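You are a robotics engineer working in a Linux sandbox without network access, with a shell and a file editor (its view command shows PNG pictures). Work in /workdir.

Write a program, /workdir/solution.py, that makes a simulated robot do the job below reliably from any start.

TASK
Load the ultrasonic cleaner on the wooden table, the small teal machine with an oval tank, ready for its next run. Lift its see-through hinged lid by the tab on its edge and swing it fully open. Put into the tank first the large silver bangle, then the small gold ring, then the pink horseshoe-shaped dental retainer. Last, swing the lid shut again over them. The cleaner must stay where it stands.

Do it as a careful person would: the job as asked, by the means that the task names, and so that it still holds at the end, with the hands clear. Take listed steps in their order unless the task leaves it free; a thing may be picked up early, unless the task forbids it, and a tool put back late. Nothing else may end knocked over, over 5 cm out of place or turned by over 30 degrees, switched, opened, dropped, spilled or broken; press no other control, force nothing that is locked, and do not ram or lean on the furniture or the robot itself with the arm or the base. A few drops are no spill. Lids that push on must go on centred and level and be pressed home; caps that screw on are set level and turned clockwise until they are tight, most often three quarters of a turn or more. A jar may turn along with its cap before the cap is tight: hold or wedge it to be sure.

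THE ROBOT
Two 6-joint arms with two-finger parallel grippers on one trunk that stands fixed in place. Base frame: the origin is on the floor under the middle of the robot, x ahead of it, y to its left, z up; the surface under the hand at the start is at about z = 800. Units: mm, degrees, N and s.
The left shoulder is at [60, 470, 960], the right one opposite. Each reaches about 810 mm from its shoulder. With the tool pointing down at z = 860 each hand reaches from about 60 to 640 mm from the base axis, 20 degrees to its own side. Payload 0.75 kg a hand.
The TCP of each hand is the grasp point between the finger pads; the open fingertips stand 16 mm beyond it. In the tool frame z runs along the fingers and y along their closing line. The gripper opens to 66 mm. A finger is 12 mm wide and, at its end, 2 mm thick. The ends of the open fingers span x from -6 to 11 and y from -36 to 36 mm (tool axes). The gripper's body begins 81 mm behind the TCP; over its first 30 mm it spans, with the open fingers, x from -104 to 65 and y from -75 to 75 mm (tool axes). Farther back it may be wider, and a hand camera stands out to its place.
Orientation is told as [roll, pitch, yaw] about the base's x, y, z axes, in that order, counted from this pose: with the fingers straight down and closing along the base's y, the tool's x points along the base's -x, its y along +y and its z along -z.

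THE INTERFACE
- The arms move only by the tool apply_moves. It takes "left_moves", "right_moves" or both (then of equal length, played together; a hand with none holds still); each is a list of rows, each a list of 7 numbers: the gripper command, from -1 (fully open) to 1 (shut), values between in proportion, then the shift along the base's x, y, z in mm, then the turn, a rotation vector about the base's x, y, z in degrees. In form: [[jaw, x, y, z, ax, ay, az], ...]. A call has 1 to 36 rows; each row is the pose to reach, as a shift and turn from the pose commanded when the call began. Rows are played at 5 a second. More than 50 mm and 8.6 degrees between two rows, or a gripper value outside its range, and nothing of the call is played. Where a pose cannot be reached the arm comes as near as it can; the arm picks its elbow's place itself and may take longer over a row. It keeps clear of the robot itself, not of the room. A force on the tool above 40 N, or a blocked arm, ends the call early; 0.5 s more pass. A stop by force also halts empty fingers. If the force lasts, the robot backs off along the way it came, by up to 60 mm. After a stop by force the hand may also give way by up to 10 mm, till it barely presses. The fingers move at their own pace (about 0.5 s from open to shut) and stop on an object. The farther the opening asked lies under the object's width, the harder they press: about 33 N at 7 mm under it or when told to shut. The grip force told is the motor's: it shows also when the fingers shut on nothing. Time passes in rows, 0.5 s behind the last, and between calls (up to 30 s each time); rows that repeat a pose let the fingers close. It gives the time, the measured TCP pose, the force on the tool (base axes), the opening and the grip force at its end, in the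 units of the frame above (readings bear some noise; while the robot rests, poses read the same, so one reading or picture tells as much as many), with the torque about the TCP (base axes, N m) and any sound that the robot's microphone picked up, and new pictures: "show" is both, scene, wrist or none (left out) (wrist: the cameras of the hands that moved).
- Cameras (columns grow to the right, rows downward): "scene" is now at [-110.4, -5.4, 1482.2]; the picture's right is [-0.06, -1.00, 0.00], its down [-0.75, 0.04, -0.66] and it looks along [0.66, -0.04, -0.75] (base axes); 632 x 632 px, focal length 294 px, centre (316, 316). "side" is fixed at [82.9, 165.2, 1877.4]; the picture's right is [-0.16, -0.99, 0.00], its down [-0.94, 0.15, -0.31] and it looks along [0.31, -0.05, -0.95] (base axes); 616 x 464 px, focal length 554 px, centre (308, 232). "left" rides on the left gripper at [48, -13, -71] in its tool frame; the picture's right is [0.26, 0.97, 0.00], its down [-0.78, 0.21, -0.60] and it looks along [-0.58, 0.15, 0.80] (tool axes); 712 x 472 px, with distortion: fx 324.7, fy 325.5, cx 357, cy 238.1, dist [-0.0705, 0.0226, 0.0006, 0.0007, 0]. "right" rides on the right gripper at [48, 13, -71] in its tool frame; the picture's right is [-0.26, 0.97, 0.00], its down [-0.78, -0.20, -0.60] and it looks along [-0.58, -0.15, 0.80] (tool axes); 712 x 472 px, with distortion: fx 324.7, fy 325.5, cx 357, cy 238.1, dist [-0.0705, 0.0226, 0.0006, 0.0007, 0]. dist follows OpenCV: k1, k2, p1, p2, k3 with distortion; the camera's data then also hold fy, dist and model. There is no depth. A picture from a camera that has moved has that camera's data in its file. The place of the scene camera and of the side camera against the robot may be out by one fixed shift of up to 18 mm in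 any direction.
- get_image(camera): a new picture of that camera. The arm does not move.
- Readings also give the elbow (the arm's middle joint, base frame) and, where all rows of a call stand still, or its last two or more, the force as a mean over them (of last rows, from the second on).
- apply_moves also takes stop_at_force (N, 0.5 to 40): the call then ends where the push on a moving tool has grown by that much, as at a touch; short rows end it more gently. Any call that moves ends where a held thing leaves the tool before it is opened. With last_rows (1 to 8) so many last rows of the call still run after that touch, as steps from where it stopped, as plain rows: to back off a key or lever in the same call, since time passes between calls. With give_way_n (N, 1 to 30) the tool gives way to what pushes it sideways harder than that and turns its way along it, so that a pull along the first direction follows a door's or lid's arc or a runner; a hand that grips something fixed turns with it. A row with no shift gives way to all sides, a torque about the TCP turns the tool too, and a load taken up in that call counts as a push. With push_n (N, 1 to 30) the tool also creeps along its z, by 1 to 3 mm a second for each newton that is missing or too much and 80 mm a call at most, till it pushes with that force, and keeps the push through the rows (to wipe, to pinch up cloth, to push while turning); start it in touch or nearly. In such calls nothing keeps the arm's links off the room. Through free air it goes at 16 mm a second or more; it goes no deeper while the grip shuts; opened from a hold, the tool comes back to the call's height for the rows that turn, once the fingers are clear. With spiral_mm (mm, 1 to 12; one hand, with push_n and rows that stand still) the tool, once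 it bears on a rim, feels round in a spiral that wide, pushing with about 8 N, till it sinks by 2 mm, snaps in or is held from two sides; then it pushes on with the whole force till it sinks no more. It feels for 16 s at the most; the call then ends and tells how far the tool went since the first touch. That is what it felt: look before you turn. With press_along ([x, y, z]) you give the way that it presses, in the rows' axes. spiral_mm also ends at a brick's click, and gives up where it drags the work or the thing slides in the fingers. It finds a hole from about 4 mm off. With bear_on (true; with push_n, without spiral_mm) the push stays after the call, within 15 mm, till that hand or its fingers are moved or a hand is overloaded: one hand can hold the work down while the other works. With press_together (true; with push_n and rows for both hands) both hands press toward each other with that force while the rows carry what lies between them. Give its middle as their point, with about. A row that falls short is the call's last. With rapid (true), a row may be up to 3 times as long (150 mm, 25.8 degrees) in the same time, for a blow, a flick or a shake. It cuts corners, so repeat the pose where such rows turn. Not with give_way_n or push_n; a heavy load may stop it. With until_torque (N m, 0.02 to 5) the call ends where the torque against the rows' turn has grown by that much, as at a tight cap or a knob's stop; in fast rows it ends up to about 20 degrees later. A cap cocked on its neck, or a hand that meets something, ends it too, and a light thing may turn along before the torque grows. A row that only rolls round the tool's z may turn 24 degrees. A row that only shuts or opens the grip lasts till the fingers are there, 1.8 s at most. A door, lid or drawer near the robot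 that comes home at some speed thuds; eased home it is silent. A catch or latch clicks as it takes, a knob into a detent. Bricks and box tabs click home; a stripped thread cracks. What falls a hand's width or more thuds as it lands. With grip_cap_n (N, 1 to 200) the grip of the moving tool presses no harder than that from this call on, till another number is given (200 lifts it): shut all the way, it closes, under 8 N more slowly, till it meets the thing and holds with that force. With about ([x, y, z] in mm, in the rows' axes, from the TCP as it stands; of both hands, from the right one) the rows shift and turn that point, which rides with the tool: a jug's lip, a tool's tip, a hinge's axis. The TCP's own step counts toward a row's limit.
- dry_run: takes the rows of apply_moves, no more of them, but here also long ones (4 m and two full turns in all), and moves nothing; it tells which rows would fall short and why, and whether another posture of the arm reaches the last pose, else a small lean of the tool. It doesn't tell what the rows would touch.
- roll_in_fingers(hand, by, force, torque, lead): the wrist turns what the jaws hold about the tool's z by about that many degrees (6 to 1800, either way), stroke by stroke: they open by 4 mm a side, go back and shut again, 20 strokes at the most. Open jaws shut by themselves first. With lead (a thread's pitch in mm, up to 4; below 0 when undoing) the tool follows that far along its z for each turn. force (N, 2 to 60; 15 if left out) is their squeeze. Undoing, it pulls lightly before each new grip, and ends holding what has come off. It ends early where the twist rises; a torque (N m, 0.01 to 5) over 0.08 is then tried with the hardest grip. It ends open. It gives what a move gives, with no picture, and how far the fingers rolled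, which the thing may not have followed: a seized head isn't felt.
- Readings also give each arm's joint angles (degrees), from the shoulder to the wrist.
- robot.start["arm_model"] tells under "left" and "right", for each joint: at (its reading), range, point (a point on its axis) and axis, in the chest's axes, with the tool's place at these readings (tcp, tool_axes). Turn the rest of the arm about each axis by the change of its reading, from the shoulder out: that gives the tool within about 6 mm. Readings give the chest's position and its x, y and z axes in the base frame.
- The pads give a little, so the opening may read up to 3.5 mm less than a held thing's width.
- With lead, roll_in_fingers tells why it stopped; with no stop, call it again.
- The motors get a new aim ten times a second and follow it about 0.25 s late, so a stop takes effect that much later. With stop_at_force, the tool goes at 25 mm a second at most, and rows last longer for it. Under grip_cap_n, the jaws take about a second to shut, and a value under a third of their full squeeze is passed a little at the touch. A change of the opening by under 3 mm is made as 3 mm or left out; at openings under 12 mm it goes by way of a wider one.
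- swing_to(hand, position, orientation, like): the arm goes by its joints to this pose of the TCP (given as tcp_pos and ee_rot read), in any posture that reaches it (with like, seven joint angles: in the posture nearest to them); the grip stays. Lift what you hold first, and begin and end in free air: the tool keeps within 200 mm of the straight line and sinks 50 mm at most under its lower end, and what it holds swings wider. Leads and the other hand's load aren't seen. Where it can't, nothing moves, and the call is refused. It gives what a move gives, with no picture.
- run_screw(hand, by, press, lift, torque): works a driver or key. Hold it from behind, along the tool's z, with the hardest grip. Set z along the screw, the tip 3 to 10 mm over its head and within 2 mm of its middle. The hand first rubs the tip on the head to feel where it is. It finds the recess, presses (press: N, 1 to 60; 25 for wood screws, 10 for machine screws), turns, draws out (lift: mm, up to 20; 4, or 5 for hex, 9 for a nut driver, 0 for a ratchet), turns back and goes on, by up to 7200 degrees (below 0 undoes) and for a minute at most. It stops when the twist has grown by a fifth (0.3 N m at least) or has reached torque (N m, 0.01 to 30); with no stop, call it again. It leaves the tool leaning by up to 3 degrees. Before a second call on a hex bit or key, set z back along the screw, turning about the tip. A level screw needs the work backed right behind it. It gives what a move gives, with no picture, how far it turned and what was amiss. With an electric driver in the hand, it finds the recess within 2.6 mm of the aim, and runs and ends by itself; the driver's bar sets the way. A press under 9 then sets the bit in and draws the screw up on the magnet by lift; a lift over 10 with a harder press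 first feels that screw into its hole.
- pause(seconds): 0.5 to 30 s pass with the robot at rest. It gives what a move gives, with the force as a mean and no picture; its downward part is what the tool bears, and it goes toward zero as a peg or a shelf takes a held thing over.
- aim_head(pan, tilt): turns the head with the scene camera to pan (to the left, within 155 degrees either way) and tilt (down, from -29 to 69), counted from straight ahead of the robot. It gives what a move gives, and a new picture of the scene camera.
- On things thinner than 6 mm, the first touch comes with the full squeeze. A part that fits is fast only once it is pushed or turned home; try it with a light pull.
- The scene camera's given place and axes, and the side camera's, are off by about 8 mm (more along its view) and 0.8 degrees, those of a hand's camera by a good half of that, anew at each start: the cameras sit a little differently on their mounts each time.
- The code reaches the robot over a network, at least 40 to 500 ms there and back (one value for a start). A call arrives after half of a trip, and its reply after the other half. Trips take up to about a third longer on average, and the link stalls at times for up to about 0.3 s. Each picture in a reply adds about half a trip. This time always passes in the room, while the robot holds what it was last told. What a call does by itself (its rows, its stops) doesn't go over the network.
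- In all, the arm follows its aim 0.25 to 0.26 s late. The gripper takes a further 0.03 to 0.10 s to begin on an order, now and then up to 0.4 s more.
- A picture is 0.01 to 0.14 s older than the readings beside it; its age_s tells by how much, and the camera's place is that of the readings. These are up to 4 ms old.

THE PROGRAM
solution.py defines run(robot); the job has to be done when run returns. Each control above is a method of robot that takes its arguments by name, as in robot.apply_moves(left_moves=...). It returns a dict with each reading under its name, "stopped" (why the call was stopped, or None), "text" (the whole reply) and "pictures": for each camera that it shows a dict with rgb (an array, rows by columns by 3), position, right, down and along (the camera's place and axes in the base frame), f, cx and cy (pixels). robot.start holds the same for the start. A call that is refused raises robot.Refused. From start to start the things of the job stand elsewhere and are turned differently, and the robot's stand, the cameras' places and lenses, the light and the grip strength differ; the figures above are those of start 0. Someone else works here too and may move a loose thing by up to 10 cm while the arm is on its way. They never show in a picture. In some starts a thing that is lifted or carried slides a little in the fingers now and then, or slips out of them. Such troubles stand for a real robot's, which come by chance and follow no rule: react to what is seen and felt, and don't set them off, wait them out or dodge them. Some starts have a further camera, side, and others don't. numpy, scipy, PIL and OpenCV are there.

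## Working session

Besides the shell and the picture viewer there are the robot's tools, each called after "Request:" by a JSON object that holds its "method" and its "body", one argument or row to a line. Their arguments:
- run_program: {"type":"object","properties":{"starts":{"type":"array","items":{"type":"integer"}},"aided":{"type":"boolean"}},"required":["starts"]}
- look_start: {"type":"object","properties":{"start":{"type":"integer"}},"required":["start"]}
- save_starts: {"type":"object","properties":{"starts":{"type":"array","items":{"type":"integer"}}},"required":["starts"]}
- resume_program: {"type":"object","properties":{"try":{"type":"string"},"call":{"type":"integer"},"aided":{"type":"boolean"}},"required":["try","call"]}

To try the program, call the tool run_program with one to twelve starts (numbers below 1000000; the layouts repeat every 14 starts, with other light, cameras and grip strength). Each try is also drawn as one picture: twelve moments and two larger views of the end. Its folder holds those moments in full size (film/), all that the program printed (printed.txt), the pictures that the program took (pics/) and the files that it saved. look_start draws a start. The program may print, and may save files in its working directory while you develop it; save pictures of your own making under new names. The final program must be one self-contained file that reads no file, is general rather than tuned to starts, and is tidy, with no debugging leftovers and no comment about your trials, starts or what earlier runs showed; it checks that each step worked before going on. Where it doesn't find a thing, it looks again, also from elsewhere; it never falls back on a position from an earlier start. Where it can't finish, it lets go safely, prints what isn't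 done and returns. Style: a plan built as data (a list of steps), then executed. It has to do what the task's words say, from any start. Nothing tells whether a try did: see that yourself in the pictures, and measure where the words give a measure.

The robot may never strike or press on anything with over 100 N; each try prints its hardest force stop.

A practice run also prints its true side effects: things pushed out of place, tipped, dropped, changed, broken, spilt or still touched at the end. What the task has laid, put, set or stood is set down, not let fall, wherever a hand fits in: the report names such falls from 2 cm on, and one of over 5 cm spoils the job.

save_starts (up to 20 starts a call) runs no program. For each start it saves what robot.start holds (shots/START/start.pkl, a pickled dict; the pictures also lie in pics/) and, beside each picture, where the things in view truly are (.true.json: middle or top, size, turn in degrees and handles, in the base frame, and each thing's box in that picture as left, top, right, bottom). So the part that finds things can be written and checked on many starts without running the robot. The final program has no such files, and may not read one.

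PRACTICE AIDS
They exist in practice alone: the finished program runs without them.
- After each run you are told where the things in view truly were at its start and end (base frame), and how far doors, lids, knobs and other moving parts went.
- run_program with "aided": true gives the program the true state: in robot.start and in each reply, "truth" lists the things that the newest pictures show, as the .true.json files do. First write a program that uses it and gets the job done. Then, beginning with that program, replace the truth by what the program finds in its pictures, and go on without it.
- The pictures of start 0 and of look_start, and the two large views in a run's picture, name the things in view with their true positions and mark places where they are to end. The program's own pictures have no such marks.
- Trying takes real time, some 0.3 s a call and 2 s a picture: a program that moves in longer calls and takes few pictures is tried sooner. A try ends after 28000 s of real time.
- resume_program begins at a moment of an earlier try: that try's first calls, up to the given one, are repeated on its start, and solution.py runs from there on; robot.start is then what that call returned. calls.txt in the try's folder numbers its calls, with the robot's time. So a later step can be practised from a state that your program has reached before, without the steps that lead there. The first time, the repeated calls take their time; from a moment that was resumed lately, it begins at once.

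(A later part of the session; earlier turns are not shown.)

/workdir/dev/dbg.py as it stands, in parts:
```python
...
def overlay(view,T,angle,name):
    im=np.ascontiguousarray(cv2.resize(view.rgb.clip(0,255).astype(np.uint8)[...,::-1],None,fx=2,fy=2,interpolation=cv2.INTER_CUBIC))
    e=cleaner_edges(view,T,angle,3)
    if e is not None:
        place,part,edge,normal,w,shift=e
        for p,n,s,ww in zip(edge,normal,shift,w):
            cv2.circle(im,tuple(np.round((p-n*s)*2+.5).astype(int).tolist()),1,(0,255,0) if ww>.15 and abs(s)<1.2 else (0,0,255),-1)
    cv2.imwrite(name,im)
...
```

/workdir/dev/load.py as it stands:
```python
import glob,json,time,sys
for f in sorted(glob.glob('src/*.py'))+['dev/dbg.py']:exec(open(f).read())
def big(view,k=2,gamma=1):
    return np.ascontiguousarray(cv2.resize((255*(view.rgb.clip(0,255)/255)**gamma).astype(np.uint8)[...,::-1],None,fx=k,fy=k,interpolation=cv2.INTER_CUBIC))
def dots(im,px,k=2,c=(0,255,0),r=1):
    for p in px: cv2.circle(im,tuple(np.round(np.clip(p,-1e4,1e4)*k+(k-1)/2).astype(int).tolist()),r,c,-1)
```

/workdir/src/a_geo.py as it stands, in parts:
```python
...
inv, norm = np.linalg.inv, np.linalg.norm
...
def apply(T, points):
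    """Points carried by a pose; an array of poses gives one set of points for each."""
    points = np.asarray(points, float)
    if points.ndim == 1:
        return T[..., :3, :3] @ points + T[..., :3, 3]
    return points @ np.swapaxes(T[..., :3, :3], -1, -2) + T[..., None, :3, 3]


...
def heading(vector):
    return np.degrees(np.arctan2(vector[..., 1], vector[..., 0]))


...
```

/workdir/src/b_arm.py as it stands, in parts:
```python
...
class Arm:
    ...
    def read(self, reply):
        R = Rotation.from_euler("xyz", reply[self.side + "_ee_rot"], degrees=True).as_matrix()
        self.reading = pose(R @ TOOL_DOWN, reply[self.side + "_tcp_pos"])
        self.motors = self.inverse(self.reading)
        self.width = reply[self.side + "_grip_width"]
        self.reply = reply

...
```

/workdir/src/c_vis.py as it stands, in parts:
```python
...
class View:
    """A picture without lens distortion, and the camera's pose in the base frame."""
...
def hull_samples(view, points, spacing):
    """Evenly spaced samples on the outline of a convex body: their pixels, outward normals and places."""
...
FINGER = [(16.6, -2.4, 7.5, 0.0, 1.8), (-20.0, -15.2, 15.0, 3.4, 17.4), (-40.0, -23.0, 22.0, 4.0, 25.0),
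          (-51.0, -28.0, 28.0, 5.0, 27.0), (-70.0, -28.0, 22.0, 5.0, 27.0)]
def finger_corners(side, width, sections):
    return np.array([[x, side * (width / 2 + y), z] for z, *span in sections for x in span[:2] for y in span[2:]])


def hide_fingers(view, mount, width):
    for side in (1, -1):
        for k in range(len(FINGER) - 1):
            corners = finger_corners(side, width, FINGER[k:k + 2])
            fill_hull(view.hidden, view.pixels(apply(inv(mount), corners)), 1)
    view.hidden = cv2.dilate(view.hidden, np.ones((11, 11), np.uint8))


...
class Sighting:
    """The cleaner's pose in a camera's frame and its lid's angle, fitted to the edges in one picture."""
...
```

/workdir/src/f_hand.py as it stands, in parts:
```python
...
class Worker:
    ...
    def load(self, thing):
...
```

Request:
{"method": "run_program", "body": {
  "starts": [12,0,6],
  "aided": true
}}

```text
start 12: the program ran to its end; ended at 326 s after 160 calls; force stops 0; side effects: none; picture: runs/008_start12/film.png
truly, at the start (base frame, mm): ultrasonic cleaner lid middle [379.0, 17.0, 914.0], turned to -0.0 degrees (shut 0.0, open 100.0); silver bangle middle [379.0, -221.0, 803.0], turned 179.0 degrees; ultrasonic cleaner middle [366.0, 15.0, 855.0], turned -84.0 degrees; gold ring middle [523.0, -162.0, 802.0], turned -33.0 degrees; dental retainer middle [410.0, 182.0, 805.0], turned -34.0 degrees; ultrasonic start button middle [307.0, -37.0, 859.0], slid to -0.0 (shut 0.0, open 4.0)
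truly, at the end (base frame, mm): ultrasonic cleaner lid middle [373.0, 19.0, 914.0], turned to -0.0 degrees (shut 0.0, open 100.0); silver bangle middle [380.0, -10.0, 863.0], turned -145.0 degrees; ultrasonic cleaner middle [361.0, 18.0, 855.0], turned -85.0 degrees; gold ring middle [384.0, -11.0, 862.0], turned 129.0 degrees; dental retainer middle [364.0, 42.0, 865.0], turned 32.0 degrees
truly, parts that move: ultrasonic cleaner lid turns from 0 (shut) to 100 (open) degrees: -0 at the start, -0 to 100 on the way, -0 at the end; ultrasonic start button slides from 0 (shut) to 4 (open) mm: -0 at the start, -0 to -0 on the way, -0 at the end
 [-0.4 -0.1 -0.2]
  tab 31.7 [ 0.1 -0.1  1. ]
  swing 25.11796906295437 31.5 [ 1.7 -0.2  5.7] None None
  swing 50.73550596246998 31.7 [0.1 0.3 2.3] None None
  swing 76.35304286198559 31.9 [-3.3 -1.8  1.7] None None
  swing 100.0 31.7 [-3.4 -1.9  2.4] None None
  sight left share 0.71 n 267 lid 100.4 0.41 [-1.1  2.6 -0.5] [-0.5  0.1 -0.1]
  sight left share 0.90 n 325 lid 99.6 0.95 [2.3 1.  0.2] [ 0.4 -0.9 -0.1]
pick plan silver bangle right [242.8   0.8 -11.1 128.5   3.6  -3.6  31.1   2.6   3.7] 32
   touch -1.0 [-1.5 -1.3 -0.8] [1.2, 2.0, 4.8]
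   touch 1.5 [-0.4 -1.4 -0.8] [2.5, 2.1, 5.3]
   touch 4.0 [-0.1 -1.  -2.9] [-6.8, -5.3, 5.1]
  grip 6.5 6.5 None
  sight right share 0.82 n 160 lid 101.7 1.00 [-0.4 -1.6 -2. ] [ 1.5 -0.3  0.2]
  sight right share 0.85 n 139 lid 100.3 0.00 [ 0.4 -0.1 -0.7] [ 1.1  0.4 -0.3]
  set True [ 0.2 -0.3 -0.3] 6.5 [385.  -15.5 870.3]
  sight right share 0.74 n 130 lid 100.3 0.00 [ 0.1  0.  -0.6] [-0.2 -0.8 -0.2]
pick plan gold ring right [345.7   0.    7.7 146.7 -13.    6.1  32.    2.5   0.1] 37
   touch -1.0 [-0.4 -0.5 -0.5] [4.9, 4.1, 7.3]
   touch 1.5 [-0.6 -0.5 -2.9] [11.2, 5.9, 12.9]
  grip 21.7 21.7 None
  sight right share 0.69 n 148 lid 100.3 0.00 [1.3 0.5 0. ] [-1.2  1.6 -0.9]
  sight right share 0.78 n 104 lid 100.2 0.00 [-0.5 -0.5  0.2] [ 0.1 -0.5  0.4]
  set True [-0.6 -0.7 -0.4] 21.7 [384.6 -16.  864.7]
  sight right share 0.70 n 153 lid 100.2 0.00 [ 0.8  0.2 -0.5] [-0.9  1.  -0.6]
pick plan dental retainer left [  58.4    0.5   -9.4 -136.7    4.2   -4.6  -25.3   -9.8    5.1] 41
   touch -1.0 [-0.9  0.6 -2.1] [1.4, -1.2, 6.4]
  grip 9.9 9.9 None
  sight left share 0.70 n 116 lid 100.1 0.00 [-1.8 -1.8 -2.4] [-0.6 -1.1 -0.5]
  sight left share 0.57 n 59 lid 100.1 0.00 [ 1.6 -1.3  1.2] [0.4 1.5 1.3]
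  set True [ 0.  -0.3 -1.2] 9.9 [365.6  39.7 871.9]
  sight left share 0.72 n 124 lid 100.1 0.00 [0.6 0.3 0.4] [-0.2  0.2  0.8]
tab plan left [32.1 37.7 -0.8 -0. ] 34
  sight left share 0.76 n 302 lid 100.0 0.59 [-2.5  2.7  2.6] [-0.1 -0.   0.1]
  sight left share 0.71 n 264 lid 100.2 0.41 [ 0.  -0.3 -0.5] [-0.2 -0.  -0.2]
  tab 31.7 [-0.4 -0.8  1.6]
  swing 74.64287673502824 31.9 [ 0.6 -0.6  2.5] None None
  swing 49.107155746729106 31.7 [ 2.5 -1.   4.1] None None
  swing 23.571434758429973 31.7 [ 3.1 -3.  -1.5] None None
  swing 0.0 31.7 [ 3.6 -4.2 -4.5] None None
  sight left share 0.91 n 377 lid -0.5 0.87 [-2.7 -6.6  2.6] [ 0.3 -0.4 -1.5]
  sight left share 0.88 n 305 lid 0.2 0.83 [ 0.4  2.3 -1.5] [ 0.3 -0.3 -0.1]

start 0: the program ran to its end; ended at 296 s after 140 calls; force stops 0; side effects: none; picture: runs/008_start0/film.png
truly, at the start (base frame, mm): ultrasonic cleaner lid middle [425.0, -16.0, 915.0], turned to -0.0 degrees (shut 0.0, open 100.0); silver bangle middle [385.0, -262.0, 803.0], turned 166.0 degrees; ultrasonic cleaner middle [417.0, -25.0, 856.0], turned -42.0 degrees; gold ring middle [564.0, -267.0, 802.0], turned 71.0 degrees; dental retainer middle [491.0, 175.0, 805.0], turned 33.0 degrees; ultrasonic start button middle [407.0, -103.0, 859.0], slid to -0.0 (shut 0.0, open 4.0)
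truly, at the end (base frame, mm): ultrasonic cleaner lid middle [425.0, -16.0, 917.0], turned to 2.2 degrees (shut 0.0, open 100.0); silver bangle middle [408.0, 6.0, 864.0], turned -35.0 degrees; ultrasonic cleaner middle [417.0, -25.0, 856.0], turned -42.0 degrees; gold ring middle [563.0, -249.0, 802.0], turned 95.0 degrees; dental retainer middle [439.0, -36.0, 866.0], turned -152.0 degrees
truly, parts that move: ultrasonic cleaner lid turns from 0 (shut) to 100 (open) degrees: -0 at the start, -0 to 97.8 on the way, 2.2 at the end; ultrasonic start button slides from 0 (shut) to 4 (open) mm: -0 at the start, -0 to -0 on the way, -0 at the end
3.9] None None
  swing 76.404117714105 31.9 [ 1.8 -1.5  2.9] None None
  swing 100.0 31.9 [ 2.5 -1.3  2.1] None None
  sight right share 0.70 n 187 lid 95.9 0.70 [-1.8 -2.9 -2. ] [ 0.8 -0.2 -0.1]
  sight right share 0.84 n 359 lid 91.5 0.67 [ 3.2  3.  -0.8] [-1.8 -0.4 -0.4]
pick plan silver bangle right [ 319.3   -1.     2.9 -200.   -10.1    3.   -30.     3.2    2.3] 39
   touch -1.0 [0.3 0.1 0.2] [1.7, 3.3, 6.5]
   touch 1.5 [-0.1  0.5 -1.2] [2.4, 2.5, 13.7]
   touch 4.0 [-0.1  0.5 -3.7] [0.2, -1.1, 18.0]
  grip 7.3 7.0 None
  sight right share 0.63 n 173 lid 93.9 0.74 [-1.3 -1.4  0.3] [ 0.2 -1.3  0.9]
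  sight right share 0.66 n 162 lid 92.8 0.91 [ 1.  -0.8  0.1] [-0.4  0.4  0.4]
  set True [ 0.2  1.1 -1.2] 7.0 [408.6  13.6 870.8]
  sight right share 0.67 n 195 lid 92.8 0.95 [-0.3  0.1 -0.9] [ 0.  -0.6 -0. ]
pick plan gold ring right [268.1   0.1   3.  147.4 -14.7  -5.5 -27.1   9.6   2.9] 47
   touch -1.0 [-0.2 -0.2  0.1] [-20.3, -7.8, 1.7]
   touch 1.5 [-0.3 -0.2 -2.2] [12.9, 4.6, 8.3]
  grip 0.0 0.0 None
  sight right share 0.81 n 261 lid 92.2 1.00 [-0.4  0.1 -0.4] [-0.2 -0.6 -0.3]
  sight right share 0.72 n 196 lid 92.4 0.99 [-0.1  0.2  0.3] [ 0.2 -0.6 -0.4]
  set True [ 0.3  0.4 -1.1] 0.0 [415.5  16.3 867.2]
  sight right share 0.79 n 264 lid 92.3 0.99 [-0.4  0.1 -0.4] [-0.1 -0.2 -0.2]
pick plan dental retainer left [ 88.2  -0.1  -2.5 -90.2  -2.7  16.9  26.4  -6.2   7.3] 55
   touch -1.0 [-0.4 -0.3  0.2] [1.7, -1.3, 5.9]
   touch 1.5 [ 0.7 -0.6  1.2] [-5.7, 5.4, 6.0]
   touch 4.0 [ 0.3  0.1 -1.3] [-17.2, 11.6, 7.0]
   touch 6.5 [-0.4  0.7 -3.6] [8.8, -5.4, 15.6]
  grip 10.6 10.6 None
  sight left share 0.85 n 132 lid 92.7 0.00 [-0.3 -0.5 -2.3] [ 0.5  1.3 -0.3]
  sight left share 0.99 n 94 lid 92.7 0.00 [0.4 0.1 0.4] [-0.4  0.3  0.3]
  set True [-0.4  0.3  0.1] 10.6 [445.4 -31.3 878. ]
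  sight left share 0.90 n 143 lid 92.7 0.00 [ 0.2  0.1 -0. ] [-0.1  0.7 -0.1]
tab plan right [34.6 40.5  0.2 -0. ] 35
  sight right share 0.70 n 183 lid 94.0 0.70 [-1.  -0.1  3.8] [ 0.2  0.9 -0. ]
  sight right share 0.67 n 180 lid 94.1 0.67 [ 0.2 -1.   0.2] [-0.2  0.3  0. ]
  tab 31.9 [-1.9 -1.1  0.7]
  swing 69.34587032886614 31.7 [-1.5 -0.8  1.4] None None
  swing 45.570143358969176 31.9 [-3.  -0.2 -4. ] None None
  swing 21.79441638907221 31.7 [-2.9 -0.7 -6. ] None None
  swing 0.0 31.9 [-2.8 -1.  -6. ] None None
  sight right share 0.66 n 307 lid 1.8 0.55 [ 1.4  1.2 -0.8] [ 0.2  0.3 -0.5]
  sight right share 0.83 n 335 lid 0.9 0.79 [-1.   0.  -0.2] [-0.6  0.2  0. ]

start 6: the program ran to its end; ended at 102 s after 35 calls; force stops 1, the hardest at 40 N; side effects: ultrasonic lid is still touched; picture: runs/008_start6/film.png
truly, at the start (base frame, mm): ultrasonic cleaner lid middle [496.0, 64.0, 915.0], turned to -0.0 degrees (shut 0.0, open 100.0); silver bangle middle [531.0, -194.0, 803.0], turned -53.0 degrees; ultrasonic cleaner middle [497.0, 51.0, 856.0], turned -1.0 degrees; gold ring middle [442.0, -73.0, 802.0], turned -171.0 degrees; dental retainer middle [573.0, 205.0, 805.0], turned -53.0 degrees; ultrasonic start button middle [540.0, -15.0, 861.0], slid to -0.0 (shut 0.0, open 4.0); ultrasonic cleaner cord middle [565.0, 90.0, 809.0]
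truly, at the end (base frame, mm): ultrasonic cleaner lid middle [496.0, 64.0, 915.0], turned to -0.0 degrees (shut 0.0, open 100.0); silver bangle middle [531.0, -194.0, 803.0], turned -53.0 degrees; ultrasonic cleaner middle [497.0, 51.0, 856.0], turned -1.0 degrees; gold ring middle [442.0, -73.0, 802.0], turned -171.0 degrees; dental retainer middle [573.0, 205.0, 805.0], turned -53.0 degrees; ultrasonic start button middle [540.0, -15.0, 861.0], slid to -0.0 (shut 0.0, open 4.0); ultrasonic cleaner cord middle [565.0, 90.0, 809.0]; ultrasonic cleaner plug middle [614.0, 151.0, 821.0], turned -4.0 degrees
truly, parts that move: ultrasonic cleaner lid turns from 0 (shut) to 100 (open) degrees: -0 at the start, -0 to -0 on the way, -0 at the end; ultrasonic start button slides from 0 (shut) to 4 (open) mm: -0 at the start, -0 to -0 on the way, -0 at the end
mount left 0.976303317535545 [ 2.7 -5.5  3.9] [-0.2 -0.3  0.1]
  sight left share 0.87 n 286 lid 0.2 0.89 [ 1.5  4.1 -3.2] [ 2.4 -1.3 -2.9]
  sight left share 0.76 n 252 lid -0.6 0.73 [-0.9 -0.5  0.1] [-0.9 -0.3 -0.4]
mount right 0.9502487562189055 [-0.8 -1.5 -1.5] [0.1 0.  0.5]
  sight right share 0.83 n 340 lid 0.8 0.87 [-3.4  3.5 -3.2] [0.5 1.3 4.5]
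  sight right share 0.58 n 223 lid -1.3 0.41 [-0.5  6.6  8.3] [1.2 1.7 2.3]
tab plan left [-27.8 -75.    0.5  -0. ] 18
  sight left share 0.79 n 333 lid -1.9 0.65 [-1.1  2.3 -0. ] [ 0.8 -0.4  0.1]
  sight left share 0.88 n 321 lid -1.8 0.81 [0.  0.1 1. ] [ 0.3 -0.2 -0.1]
TROUBLE the left hand did not get to its place ['stopped in row 1 (left hand): the force on the tool passed its limit at 40 N (the readings are from after the stop); the commanded pose is now the measured one', None]
```

```bash
cd /workdir; cat runs/008_start0/printed.txt | head -20; tail -8 runs/008_start6/calls.txt; python3 - <<'E'
import cv2,numpy as np,glob
fs=sorted(glob.glob('runs/008_start0/pics/*right.png'))
print(fs)
fs=[f for f in fs][5:21]
ims=[]
for f in fs:
    im=cv2.resize(cv2.imread(f),None,fx=.66,fy=.66,interpolation=cv2.INTER_AREA);cv2.putText(im,f[-13:-4],(3,14),0,.5,(0,0,255));ims.append(im)
cv2.imwrite('v/a.png',np.vstack([np.hstack(ims[i:i+4]) for i in(0,4,8,12)]))
E
```

```text
mount left 0.5683060109289617 [ 5.7 -3.  -5.1] [-0.3 -0.2  0.3]
  sight left share 0.79 n 232 lid -0.2 0.76 [ -1.5 -12.1   2.3] [-2.6 -0.1 -1.2]
  sight left share 0.80 n 254 lid 0.0 0.82 [-0.1  8.6  2.4] [ 0.5 -0.9  1.1]
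mount right 0.5656816637193834 [ 8.  -0.5 -4.2] [-0.2  0.3  0.4]
  sight right share 0.82 n 343 lid -0.8 0.76 [ 17.4 -15.3  -2.8] [-1.7 -1.7 -1.4]
  sight right share 0.85 n 324 lid -0.2 0.79 [-2.4  0.7  0.2] [-0.4  0.   0.3]
tab plan right [31.6 40.6  0.1  0. ] 35
  sight right share 0.69 n 313 lid -0.4 0.51 [0.9 2.2 0.6] [0.6 0.5 0.1]
  sight right share 0.70 n 325 lid -0.3 0.63 [-0.1  0.   0.3] [0.6 0.2 0.1]
  tab 31.9 [-1.9 -2.  -0.6]
  swing 25.27970609466583 31.9 [1.  0.3 9.7] None None
  swing 50.84191190438541 31.7 [ 1.4 -0.2  3.9] None None
  swing 76.404117714105 31.9 [ 1.8 -1.5  2.9] None None
  swing 100.0 31.9 [ 2.5 -1.3  2.1] None None
  sight right share 0.70 n 187 lid 95.9 0.70 [-1.8 -2.9 -2. ] [ 0.8 -0.2 -0.1]
  sight right share 0.84 n 359 lid 91.5 0.67 [ 3.2  3.  -0.8] [-1.8 -0.4 -0.4]
pick plan silver bangle right [ 319.3   -1.     2.9 -200.   -10.1    3.   -30.     3.2    2.3] 39
   touch -1.0 [0.3 0.1 0.2] [1.7, 3.3, 6.5]
   touch 1.5 [-0.1  0.5 -1.2] [2.4, 2.5, 13.7]
   touch 4.0 [-0.1  0.5 -3.7] [0.2, -1.1, 18.0]
28 92.8 s apply_moves
29 93.8 s apply_moves
30 95.2 s apply_moves
31 96.1 s apply_moves
32 97.9 s apply_moves
33 99.1 s apply_moves
34 100.0 s apply_moves
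35 101.4 s apply_moves
['runs/008_start0/pics/000_right.png', 'runs/008_start0/pics/020_right.png', 'runs/008_start0/pics/024_right.png', 'runs/008_start0/pics/029_right.png', 'runs/008_start0/pics/033_right.png', 'runs/008_start0/pics/037_right.png', 'runs/008_start0/pics/039_right.png', 'runs/008_start0/pics/051_right.png', 'runs/008_start0/pics/054_right.png', 'runs/008_start0/pics/058_right.png', 'runs/008_start0/pics/062_right.png', 'runs/008_start0/pics/071_right.png', 'runs/008_start0/pics/076_right.png', 'runs/008_start0/pics/080_right.png', 'runs/008_start0/pics/083_right.png', 'runs/008_start0/pics/087_right.png', 'runs/008_start0/pics/092_right.png', 'runs/008_start0/pics/096_right.png', 'runs/008_start0/pics/103_right.png', 'runs/008_start0/pics/107_right.png', 'runs/008_start0/pics/109_right.png', 'runs/008_start0/pics/111_right.png', 'runs/008_start0/pics/115_right.png', 'runs/008_start0/pics/155_right.png', 'runs/008_start0/pics/157_right.png', 'runs/008_start0/pics/168_right.png', 'runs/008_start0/pics/170_right.png']
```

View /workdir/v/a.png

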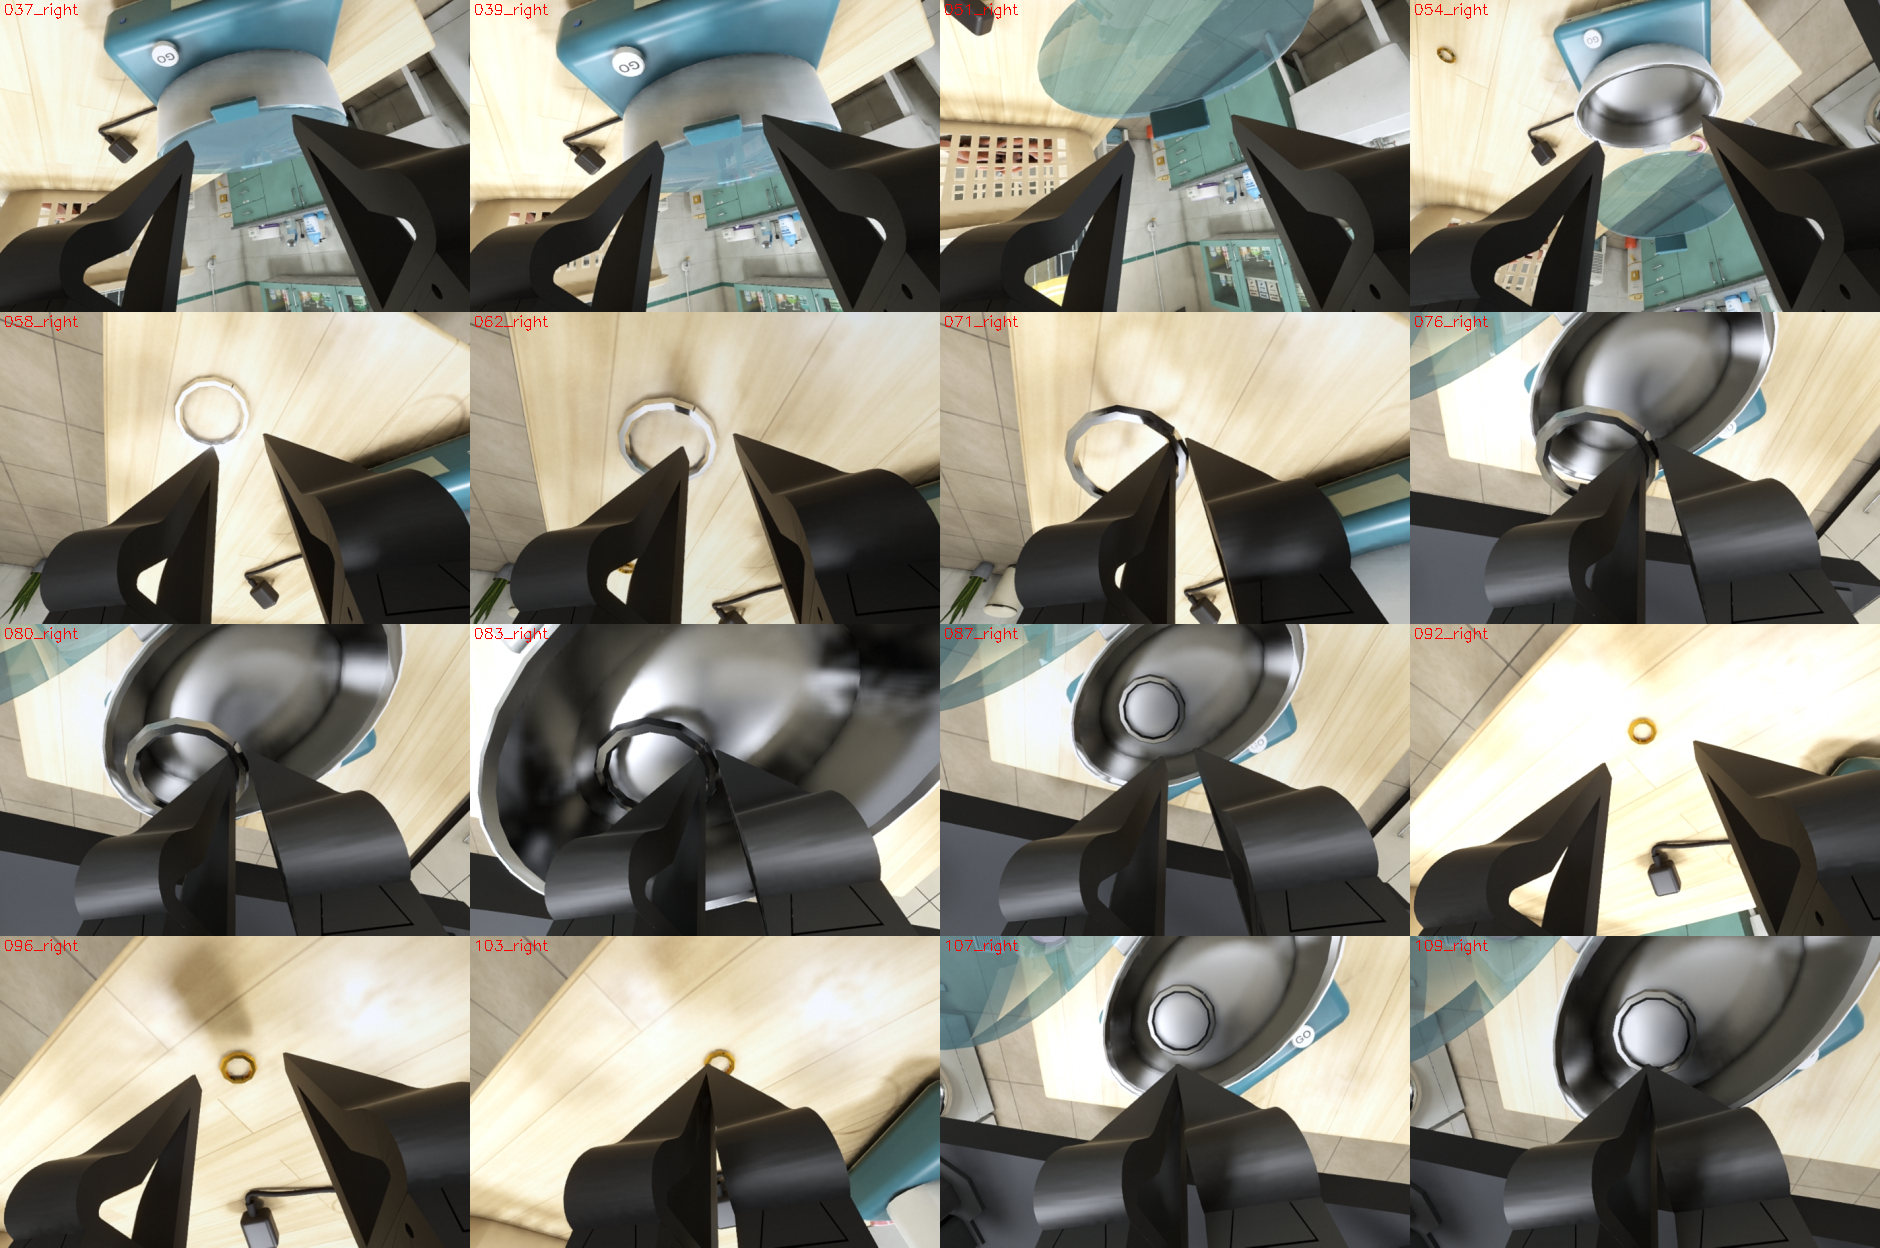

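View /workdir/runs/008_start6/film.png

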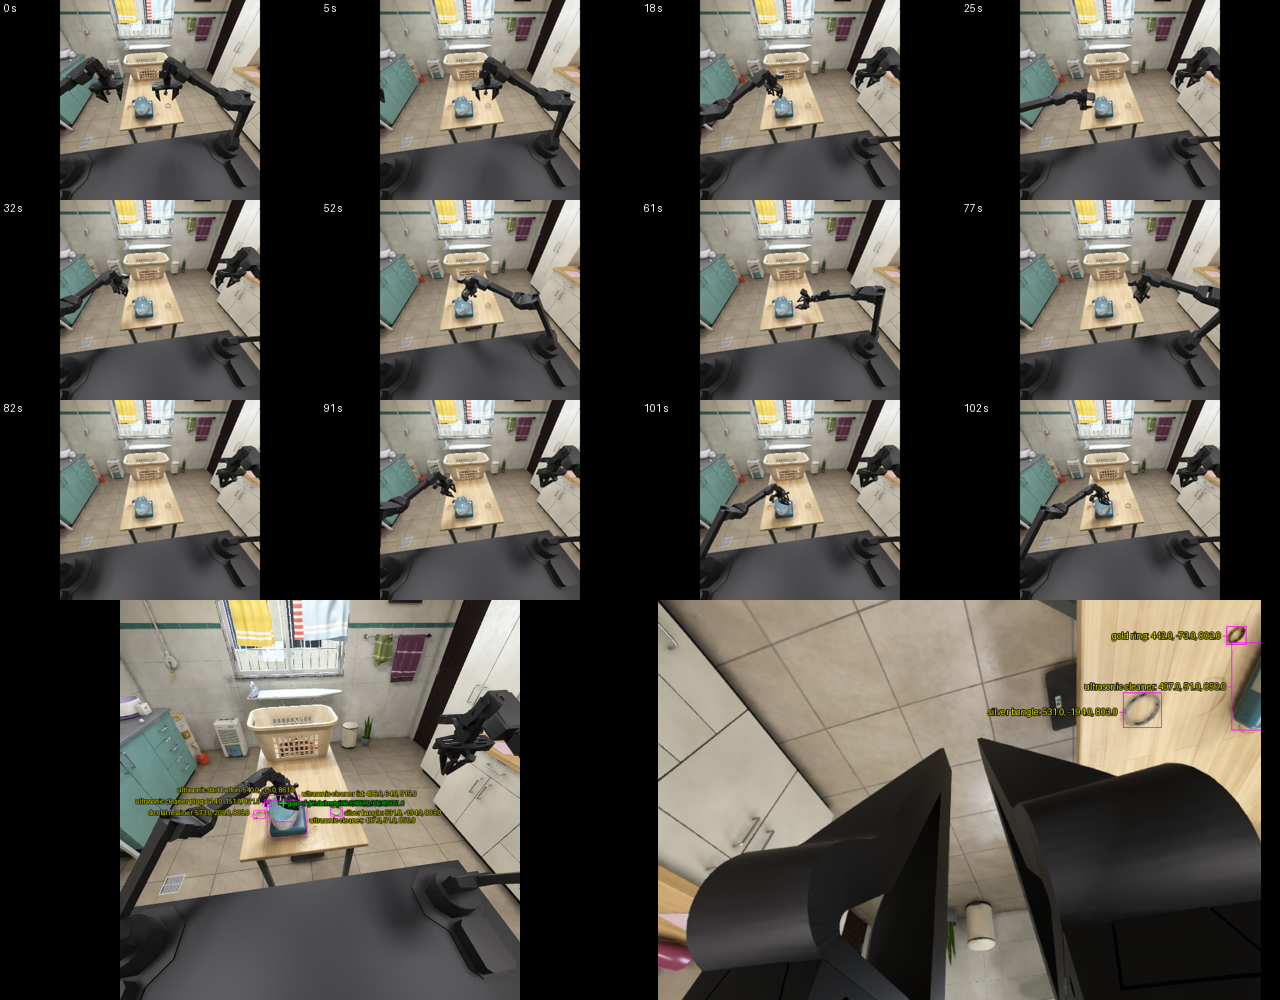

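```bash
cd /workdir; cat > dev/cmp.py <<'E'
exec(open('dev/load.py').read())
for r in sys.argv[1:]:
    L=pickle.load(open(f'runs/{r}/log.pkl','rb'));print(r)
    for i,d in enumerate(L):
        t={x['name']:x for x in d['truth'] or []};c=t.get('ultrasonic cleaner');l=t.get('ultrasonic cleaner lid')
        print(i,d['hand'][0],d['tag'][:12],d['time'],'est',apply(d['C'],[0,0,55]),'%.1f'%heading(d['C'][:3,0]),'tilt %.1f'%np.degrees(np.arccos(d['C'][2,2])),'lid %.1f'%d['lid'],'| true',c and (c['centre'],c['yaw'],c['tilt']),l and l['now'])
E
python3 dev/cmp.py 008_start0 008_start6; cat > /tmp/a.py <<'E'
exec(open('dev/load.py').read())
out=[]
for r,idx in(('008_start0',(0,4)),('008_start6',(4,5,8,9))):
  L=pickle.load(open(f'runs/{r}/log.pkl','rb'))
  for i in idx:
    d=L[i];v=View(d['pictures'][d['hand']]);v.pose=d['tool']@d['mount'];hide_fingers(v,d['mount'],d['width'])
    s=Sighting(v,inv(v.pose)@d['C'],0,(6,2,4),(24,16,12,8,6,4,3,3));overlay(v,s.pose,s.angle,'/tmp/o.png');im=cv2.imread('/tmp/o.png')
    for side in(1,-1):
        p,n,_=hull_samples(v,apply(inv(d['mount']),finger_corners(side,d['width'],FINGER[:2])),5);dots(im,p,2,(0,255,255))
    out.append(cv2.resize(im,None,fx=.66,fy=.66,interpolation=cv2.INTER_AREA))
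cv2.imwrite('v/a.png',np.vstack([np.hstack(out[i:i+2]) for i in(0,2,4)]))
E
python3 /tmp/a.py
```

```text
008_start0
0 l  12.8 est [417. -25. 855.] -42.0 tilt 0.0 lid 0.0 | true ([417.0, -25.0, 856.0], -42.0, 1) -0.0
1 l  19.1 est [412.6 -27.5 855.1] -43.3 tilt 1.2 lid -0.1 | true ([417.0, -25.0, 856.0], -42.0, 1) -0.0
2 l survey 27.6 est [418.6 -17.3 855.1] -41.9 tilt 0.1 lid -0.0 | true ([417.0, -25.0, 856.0], -42.0, 1) -0.0
3 l survey 34.3 est [418.6 -17.3 855.1] -41.9 tilt 0.1 lid -0.0 | true ([417.0, -25.0, 856.0], -42.0, 1) -0.0
4 r  44.3 est [418.6 -17.3 855.1] -41.9 tilt 0.1 lid -0.0 | true ([417.0, -25.0, 856.0], -42.0, 1) -0.0
5 r  51.4 est [415.9 -21.7 854.9] -42.5 tilt 0.0 lid -0.2 | true ([417.0, -25.0, 856.0], -42.0, 1) -0.0
6 r survey 59.5 est [417.5 -20.3 854.9] -42.1 tilt 0.0 lid -0.2 | true ([417.0, -25.0, 856.0], -42.0, 1) -0.0
7 r survey 65.5 est [417.5 -20.3 854.9] -42.1 tilt 0.0 lid -0.2 | true ([417.0, -25.0, 856.0], -42.0, 1) -0.0
8 r  71.5 est [417.5 -20.3 854.9] -42.1 tilt 0.0 lid -0.2 | true ([417.0, -25.0, 856.0], -42.0, 1) -0.0
9 r  73.8 est [419.1 -19.2 854.1] -41.9 tilt 0.3 lid -0.3 | true ([417.0, -25.0, 856.0], -42.0, 1) -0.0
10 r  95.9 est [419.3 -19.1 853.8] -41.8 tilt 0.4 lid 100.0 | true ([417.0, -25.0, 856.0], -42.0, 0) 92.2
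11 r  98.6 est [417.8 -20.5 853.8] -41.9 tilt 0.5 lid 95.1 | true ([417.0, -25.0, 856.0], -42.0, 0) 92.2
12 r hover silver 109.2 est [419.5 -18.6 853.9] -42.0 tilt 0.3 lid 93.4 | true ([417.0, -25.0, 856.0], -42.0, 0) 92.2
13 r hover silver 112.6 est [419.5 -18.6 853.9] -42.0 tilt 0.3 lid 93.4 | true ([417.0, -25.0, 856.0], -42.0, 0) 92.2
14 r  122.9 est [419.5 -18.6 853.9] -42.0 tilt 0.3 lid 93.4 | true ([417.0, -25.0, 856.0], -42.0, 0) 92.2
15 r  131.7 est [419.5 -18.6 853.9] -42.0 tilt 0.3 lid 93.4 | true ([417.0, -25.0, 856.0], -42.0, 0) 92.2
16 r  134.8 est [418.9 -20.  854.1] -41.7 tilt 0.2 lid 93.3 | true ([417.0, -25.0, 856.0], -42.0, 0) 92.2
17 r  138.8 est [418.7 -20.1 854.2] -41.7 tilt 0.2 lid 93.2 | true ([417.0, -25.0, 856.0], -42.0, 0) 92.2
18 r  144.3 est [418.7 -20.1 854.2] -41.7 tilt 0.2 lid 93.2 | true ([417.0, -25.0, 856.0], -42.0, 0) 92.1
19 r hover gold r 156.0 est [418.8 -20.4 854.3] -41.7 tilt 0.2 lid 93.1 | true ([417.0, -25.0, 856.0], -42.0, 0) 92.1
20 r hover gold r 159.2 est [418.8 -20.4 854.3] -41.7 tilt 0.2 lid 93.1 | true ([417.0, -25.0, 856.0], -42.0, 0) 92.1
21 r  168.7 est [418.8 -20.4 854.3] -41.7 tilt 0.2 lid 93.1 | true ([417.0, -25.0, 856.0], -42.0, 0) 92.1
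22 r  176.8 est [418.8 -20.4 854.3] -41.7 tilt 0.2 lid 93.1 | true ([417.0, -25.0, 856.0], -42.0, 0) 92.1
23 r  179.2 est [419.  -20.3 854.3] -41.8 tilt 0.2 lid 92.9 | true ([417.0, -25.0, 856.0], -42.0, 0) 92.1
24 r  182.4 est [419.2 -20.3 854.4] -41.8 tilt 0.3 lid 92.8 | true ([417.0, -25.0, 856.0], -42.0, 0) 92.1
25 r  188.8 est [419.2 -20.3 854.4] -41.8 tilt 0.3 lid 92.8 | true ([417.0, -25.0, 856.0], -42.0, 0) 92.1
26 l hover dental 207.9 est [419.3 -20.4 854.5] -41.9 tilt 0.3 lid 92.7 | true ([417.0, -25.0, 856.0], -42.0, 0) 92.1
27 l hover dental 211.0 est [419.3 -20.4 854.5] -41.9 tilt 0.3 lid 92.7 | true ([417.0, -25.0, 856.0], -42.0, 0) 92.1
28 l  221.8 est [419.3 -20.4 854.5] -41.9 tilt 0.3 lid 92.7 | true ([417.0, -25.0, 856.0], -42.0, 0) 92.1
29 l  231.2 est [419.3 -20.4 854.5] -41.9 tilt 0.3 lid 92.7 | true ([417.0, -25.0, 856.0], -42.0, 0) 92.1
30 l  233.6 est [419.6 -20.4 854.8] -41.9 tilt 0.3 lid 92.7 | true ([417.0, -25.0, 856.0], -42.0, 0) 92.1
31 l  237.7 est [419.7 -20.5 854.9] -41.9 tilt 0.3 lid 92.7 | true ([417.0, -25.0, 856.0], -42.0, 0) 92.1
32 l  243.3 est [419.7 -20.5 854.9] -41.9 tilt 0.3 lid 92.7 | true ([417.0, -25.0, 856.0], -42.0, 0) 92.1
33 r  262.8 est [420.1 -20.9 855. ] -41.9 tilt 0.3 lid 92.7 | true ([417.0, -25.0, 856.0], -42.0, 0) 92.1
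34 r  264.9 est [420.1 -21.1 854.9] -41.7 tilt 0.3 lid 93.0 | true ([417.0, -25.0, 856.0], -42.0, 0) 92.1
35 r  285.6 est [420.  -21.2 855. ] -41.7 tilt 0.3 lid 0.0 | true ([417.0, -25.0, 856.0], -42.0, 0) 2.2
36 r  290.3 est [421.5 -20.7 854.9] -42.0 tilt 0.3 lid 1.8 | true ([417.0, -25.0, 856.0], -42.0, 0) 2.2
008_start6
0 l  18.8 est [497.  51. 855.] -1.0 tilt 0.0 lid 0.0 | true ([497.0, 51.0, 856.0], -1.0, 1) -0.0
1 l  25.6 est [495.5  49.  854.9] -3.5 tilt 1.3 lid 0.2 | true ([497.0, 51.0, 856.0], -1.0, 1) -0.0
2 l survey 34.4 est [495.1  46.8 854.9] -4.3 tilt 1.3 lid -0.0 | true ([497.0, 51.0, 856.0], -1.0, 1) -0.0
3 l survey 41.7 est [495.1  46.8 854.9] -4.3 tilt 1.3 lid -0.0 | true ([497.0, 51.0, 856.0], -1.0, 1) -0.0
4 r  53.1 est [495.1  46.8 854.9] -4.3 tilt 1.3 lid -0.0 | true ([497.0, 51.0, 856.0], -1.0, 1) -0.0
5 r  61.5 est [497.4  46.9 853.9] -2.8 tilt 0.9 lid 0.3 | true ([497.0, 51.0, 856.0], -1.0, 1) -0.0
6 r survey 70.8 est [501.8  49.  853.8] -1.4 tilt 0.9 lid -0.4 | true ([497.0, 51.0, 856.0], -1.0, 1) -0.0
7 r survey 78.1 est [501.8  49.  853.8] -1.4 tilt 0.9 lid -0.4 | true ([497.0, 51.0, 856.0], -1.0, 1) -0.0
8 l  93.8 est [501.8  49.  853.8] -1.4 tilt 0.9 lid -0.4 | true ([497.0, 51.0, 856.0], -1.0, 1) -0.0
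9 l  96.1 est [501.   50.  853.8] -1.5 tilt 0.9 lid -0.5 | true ([497.0, 51.0, 856.0], -1.0, 1) -0.0
```

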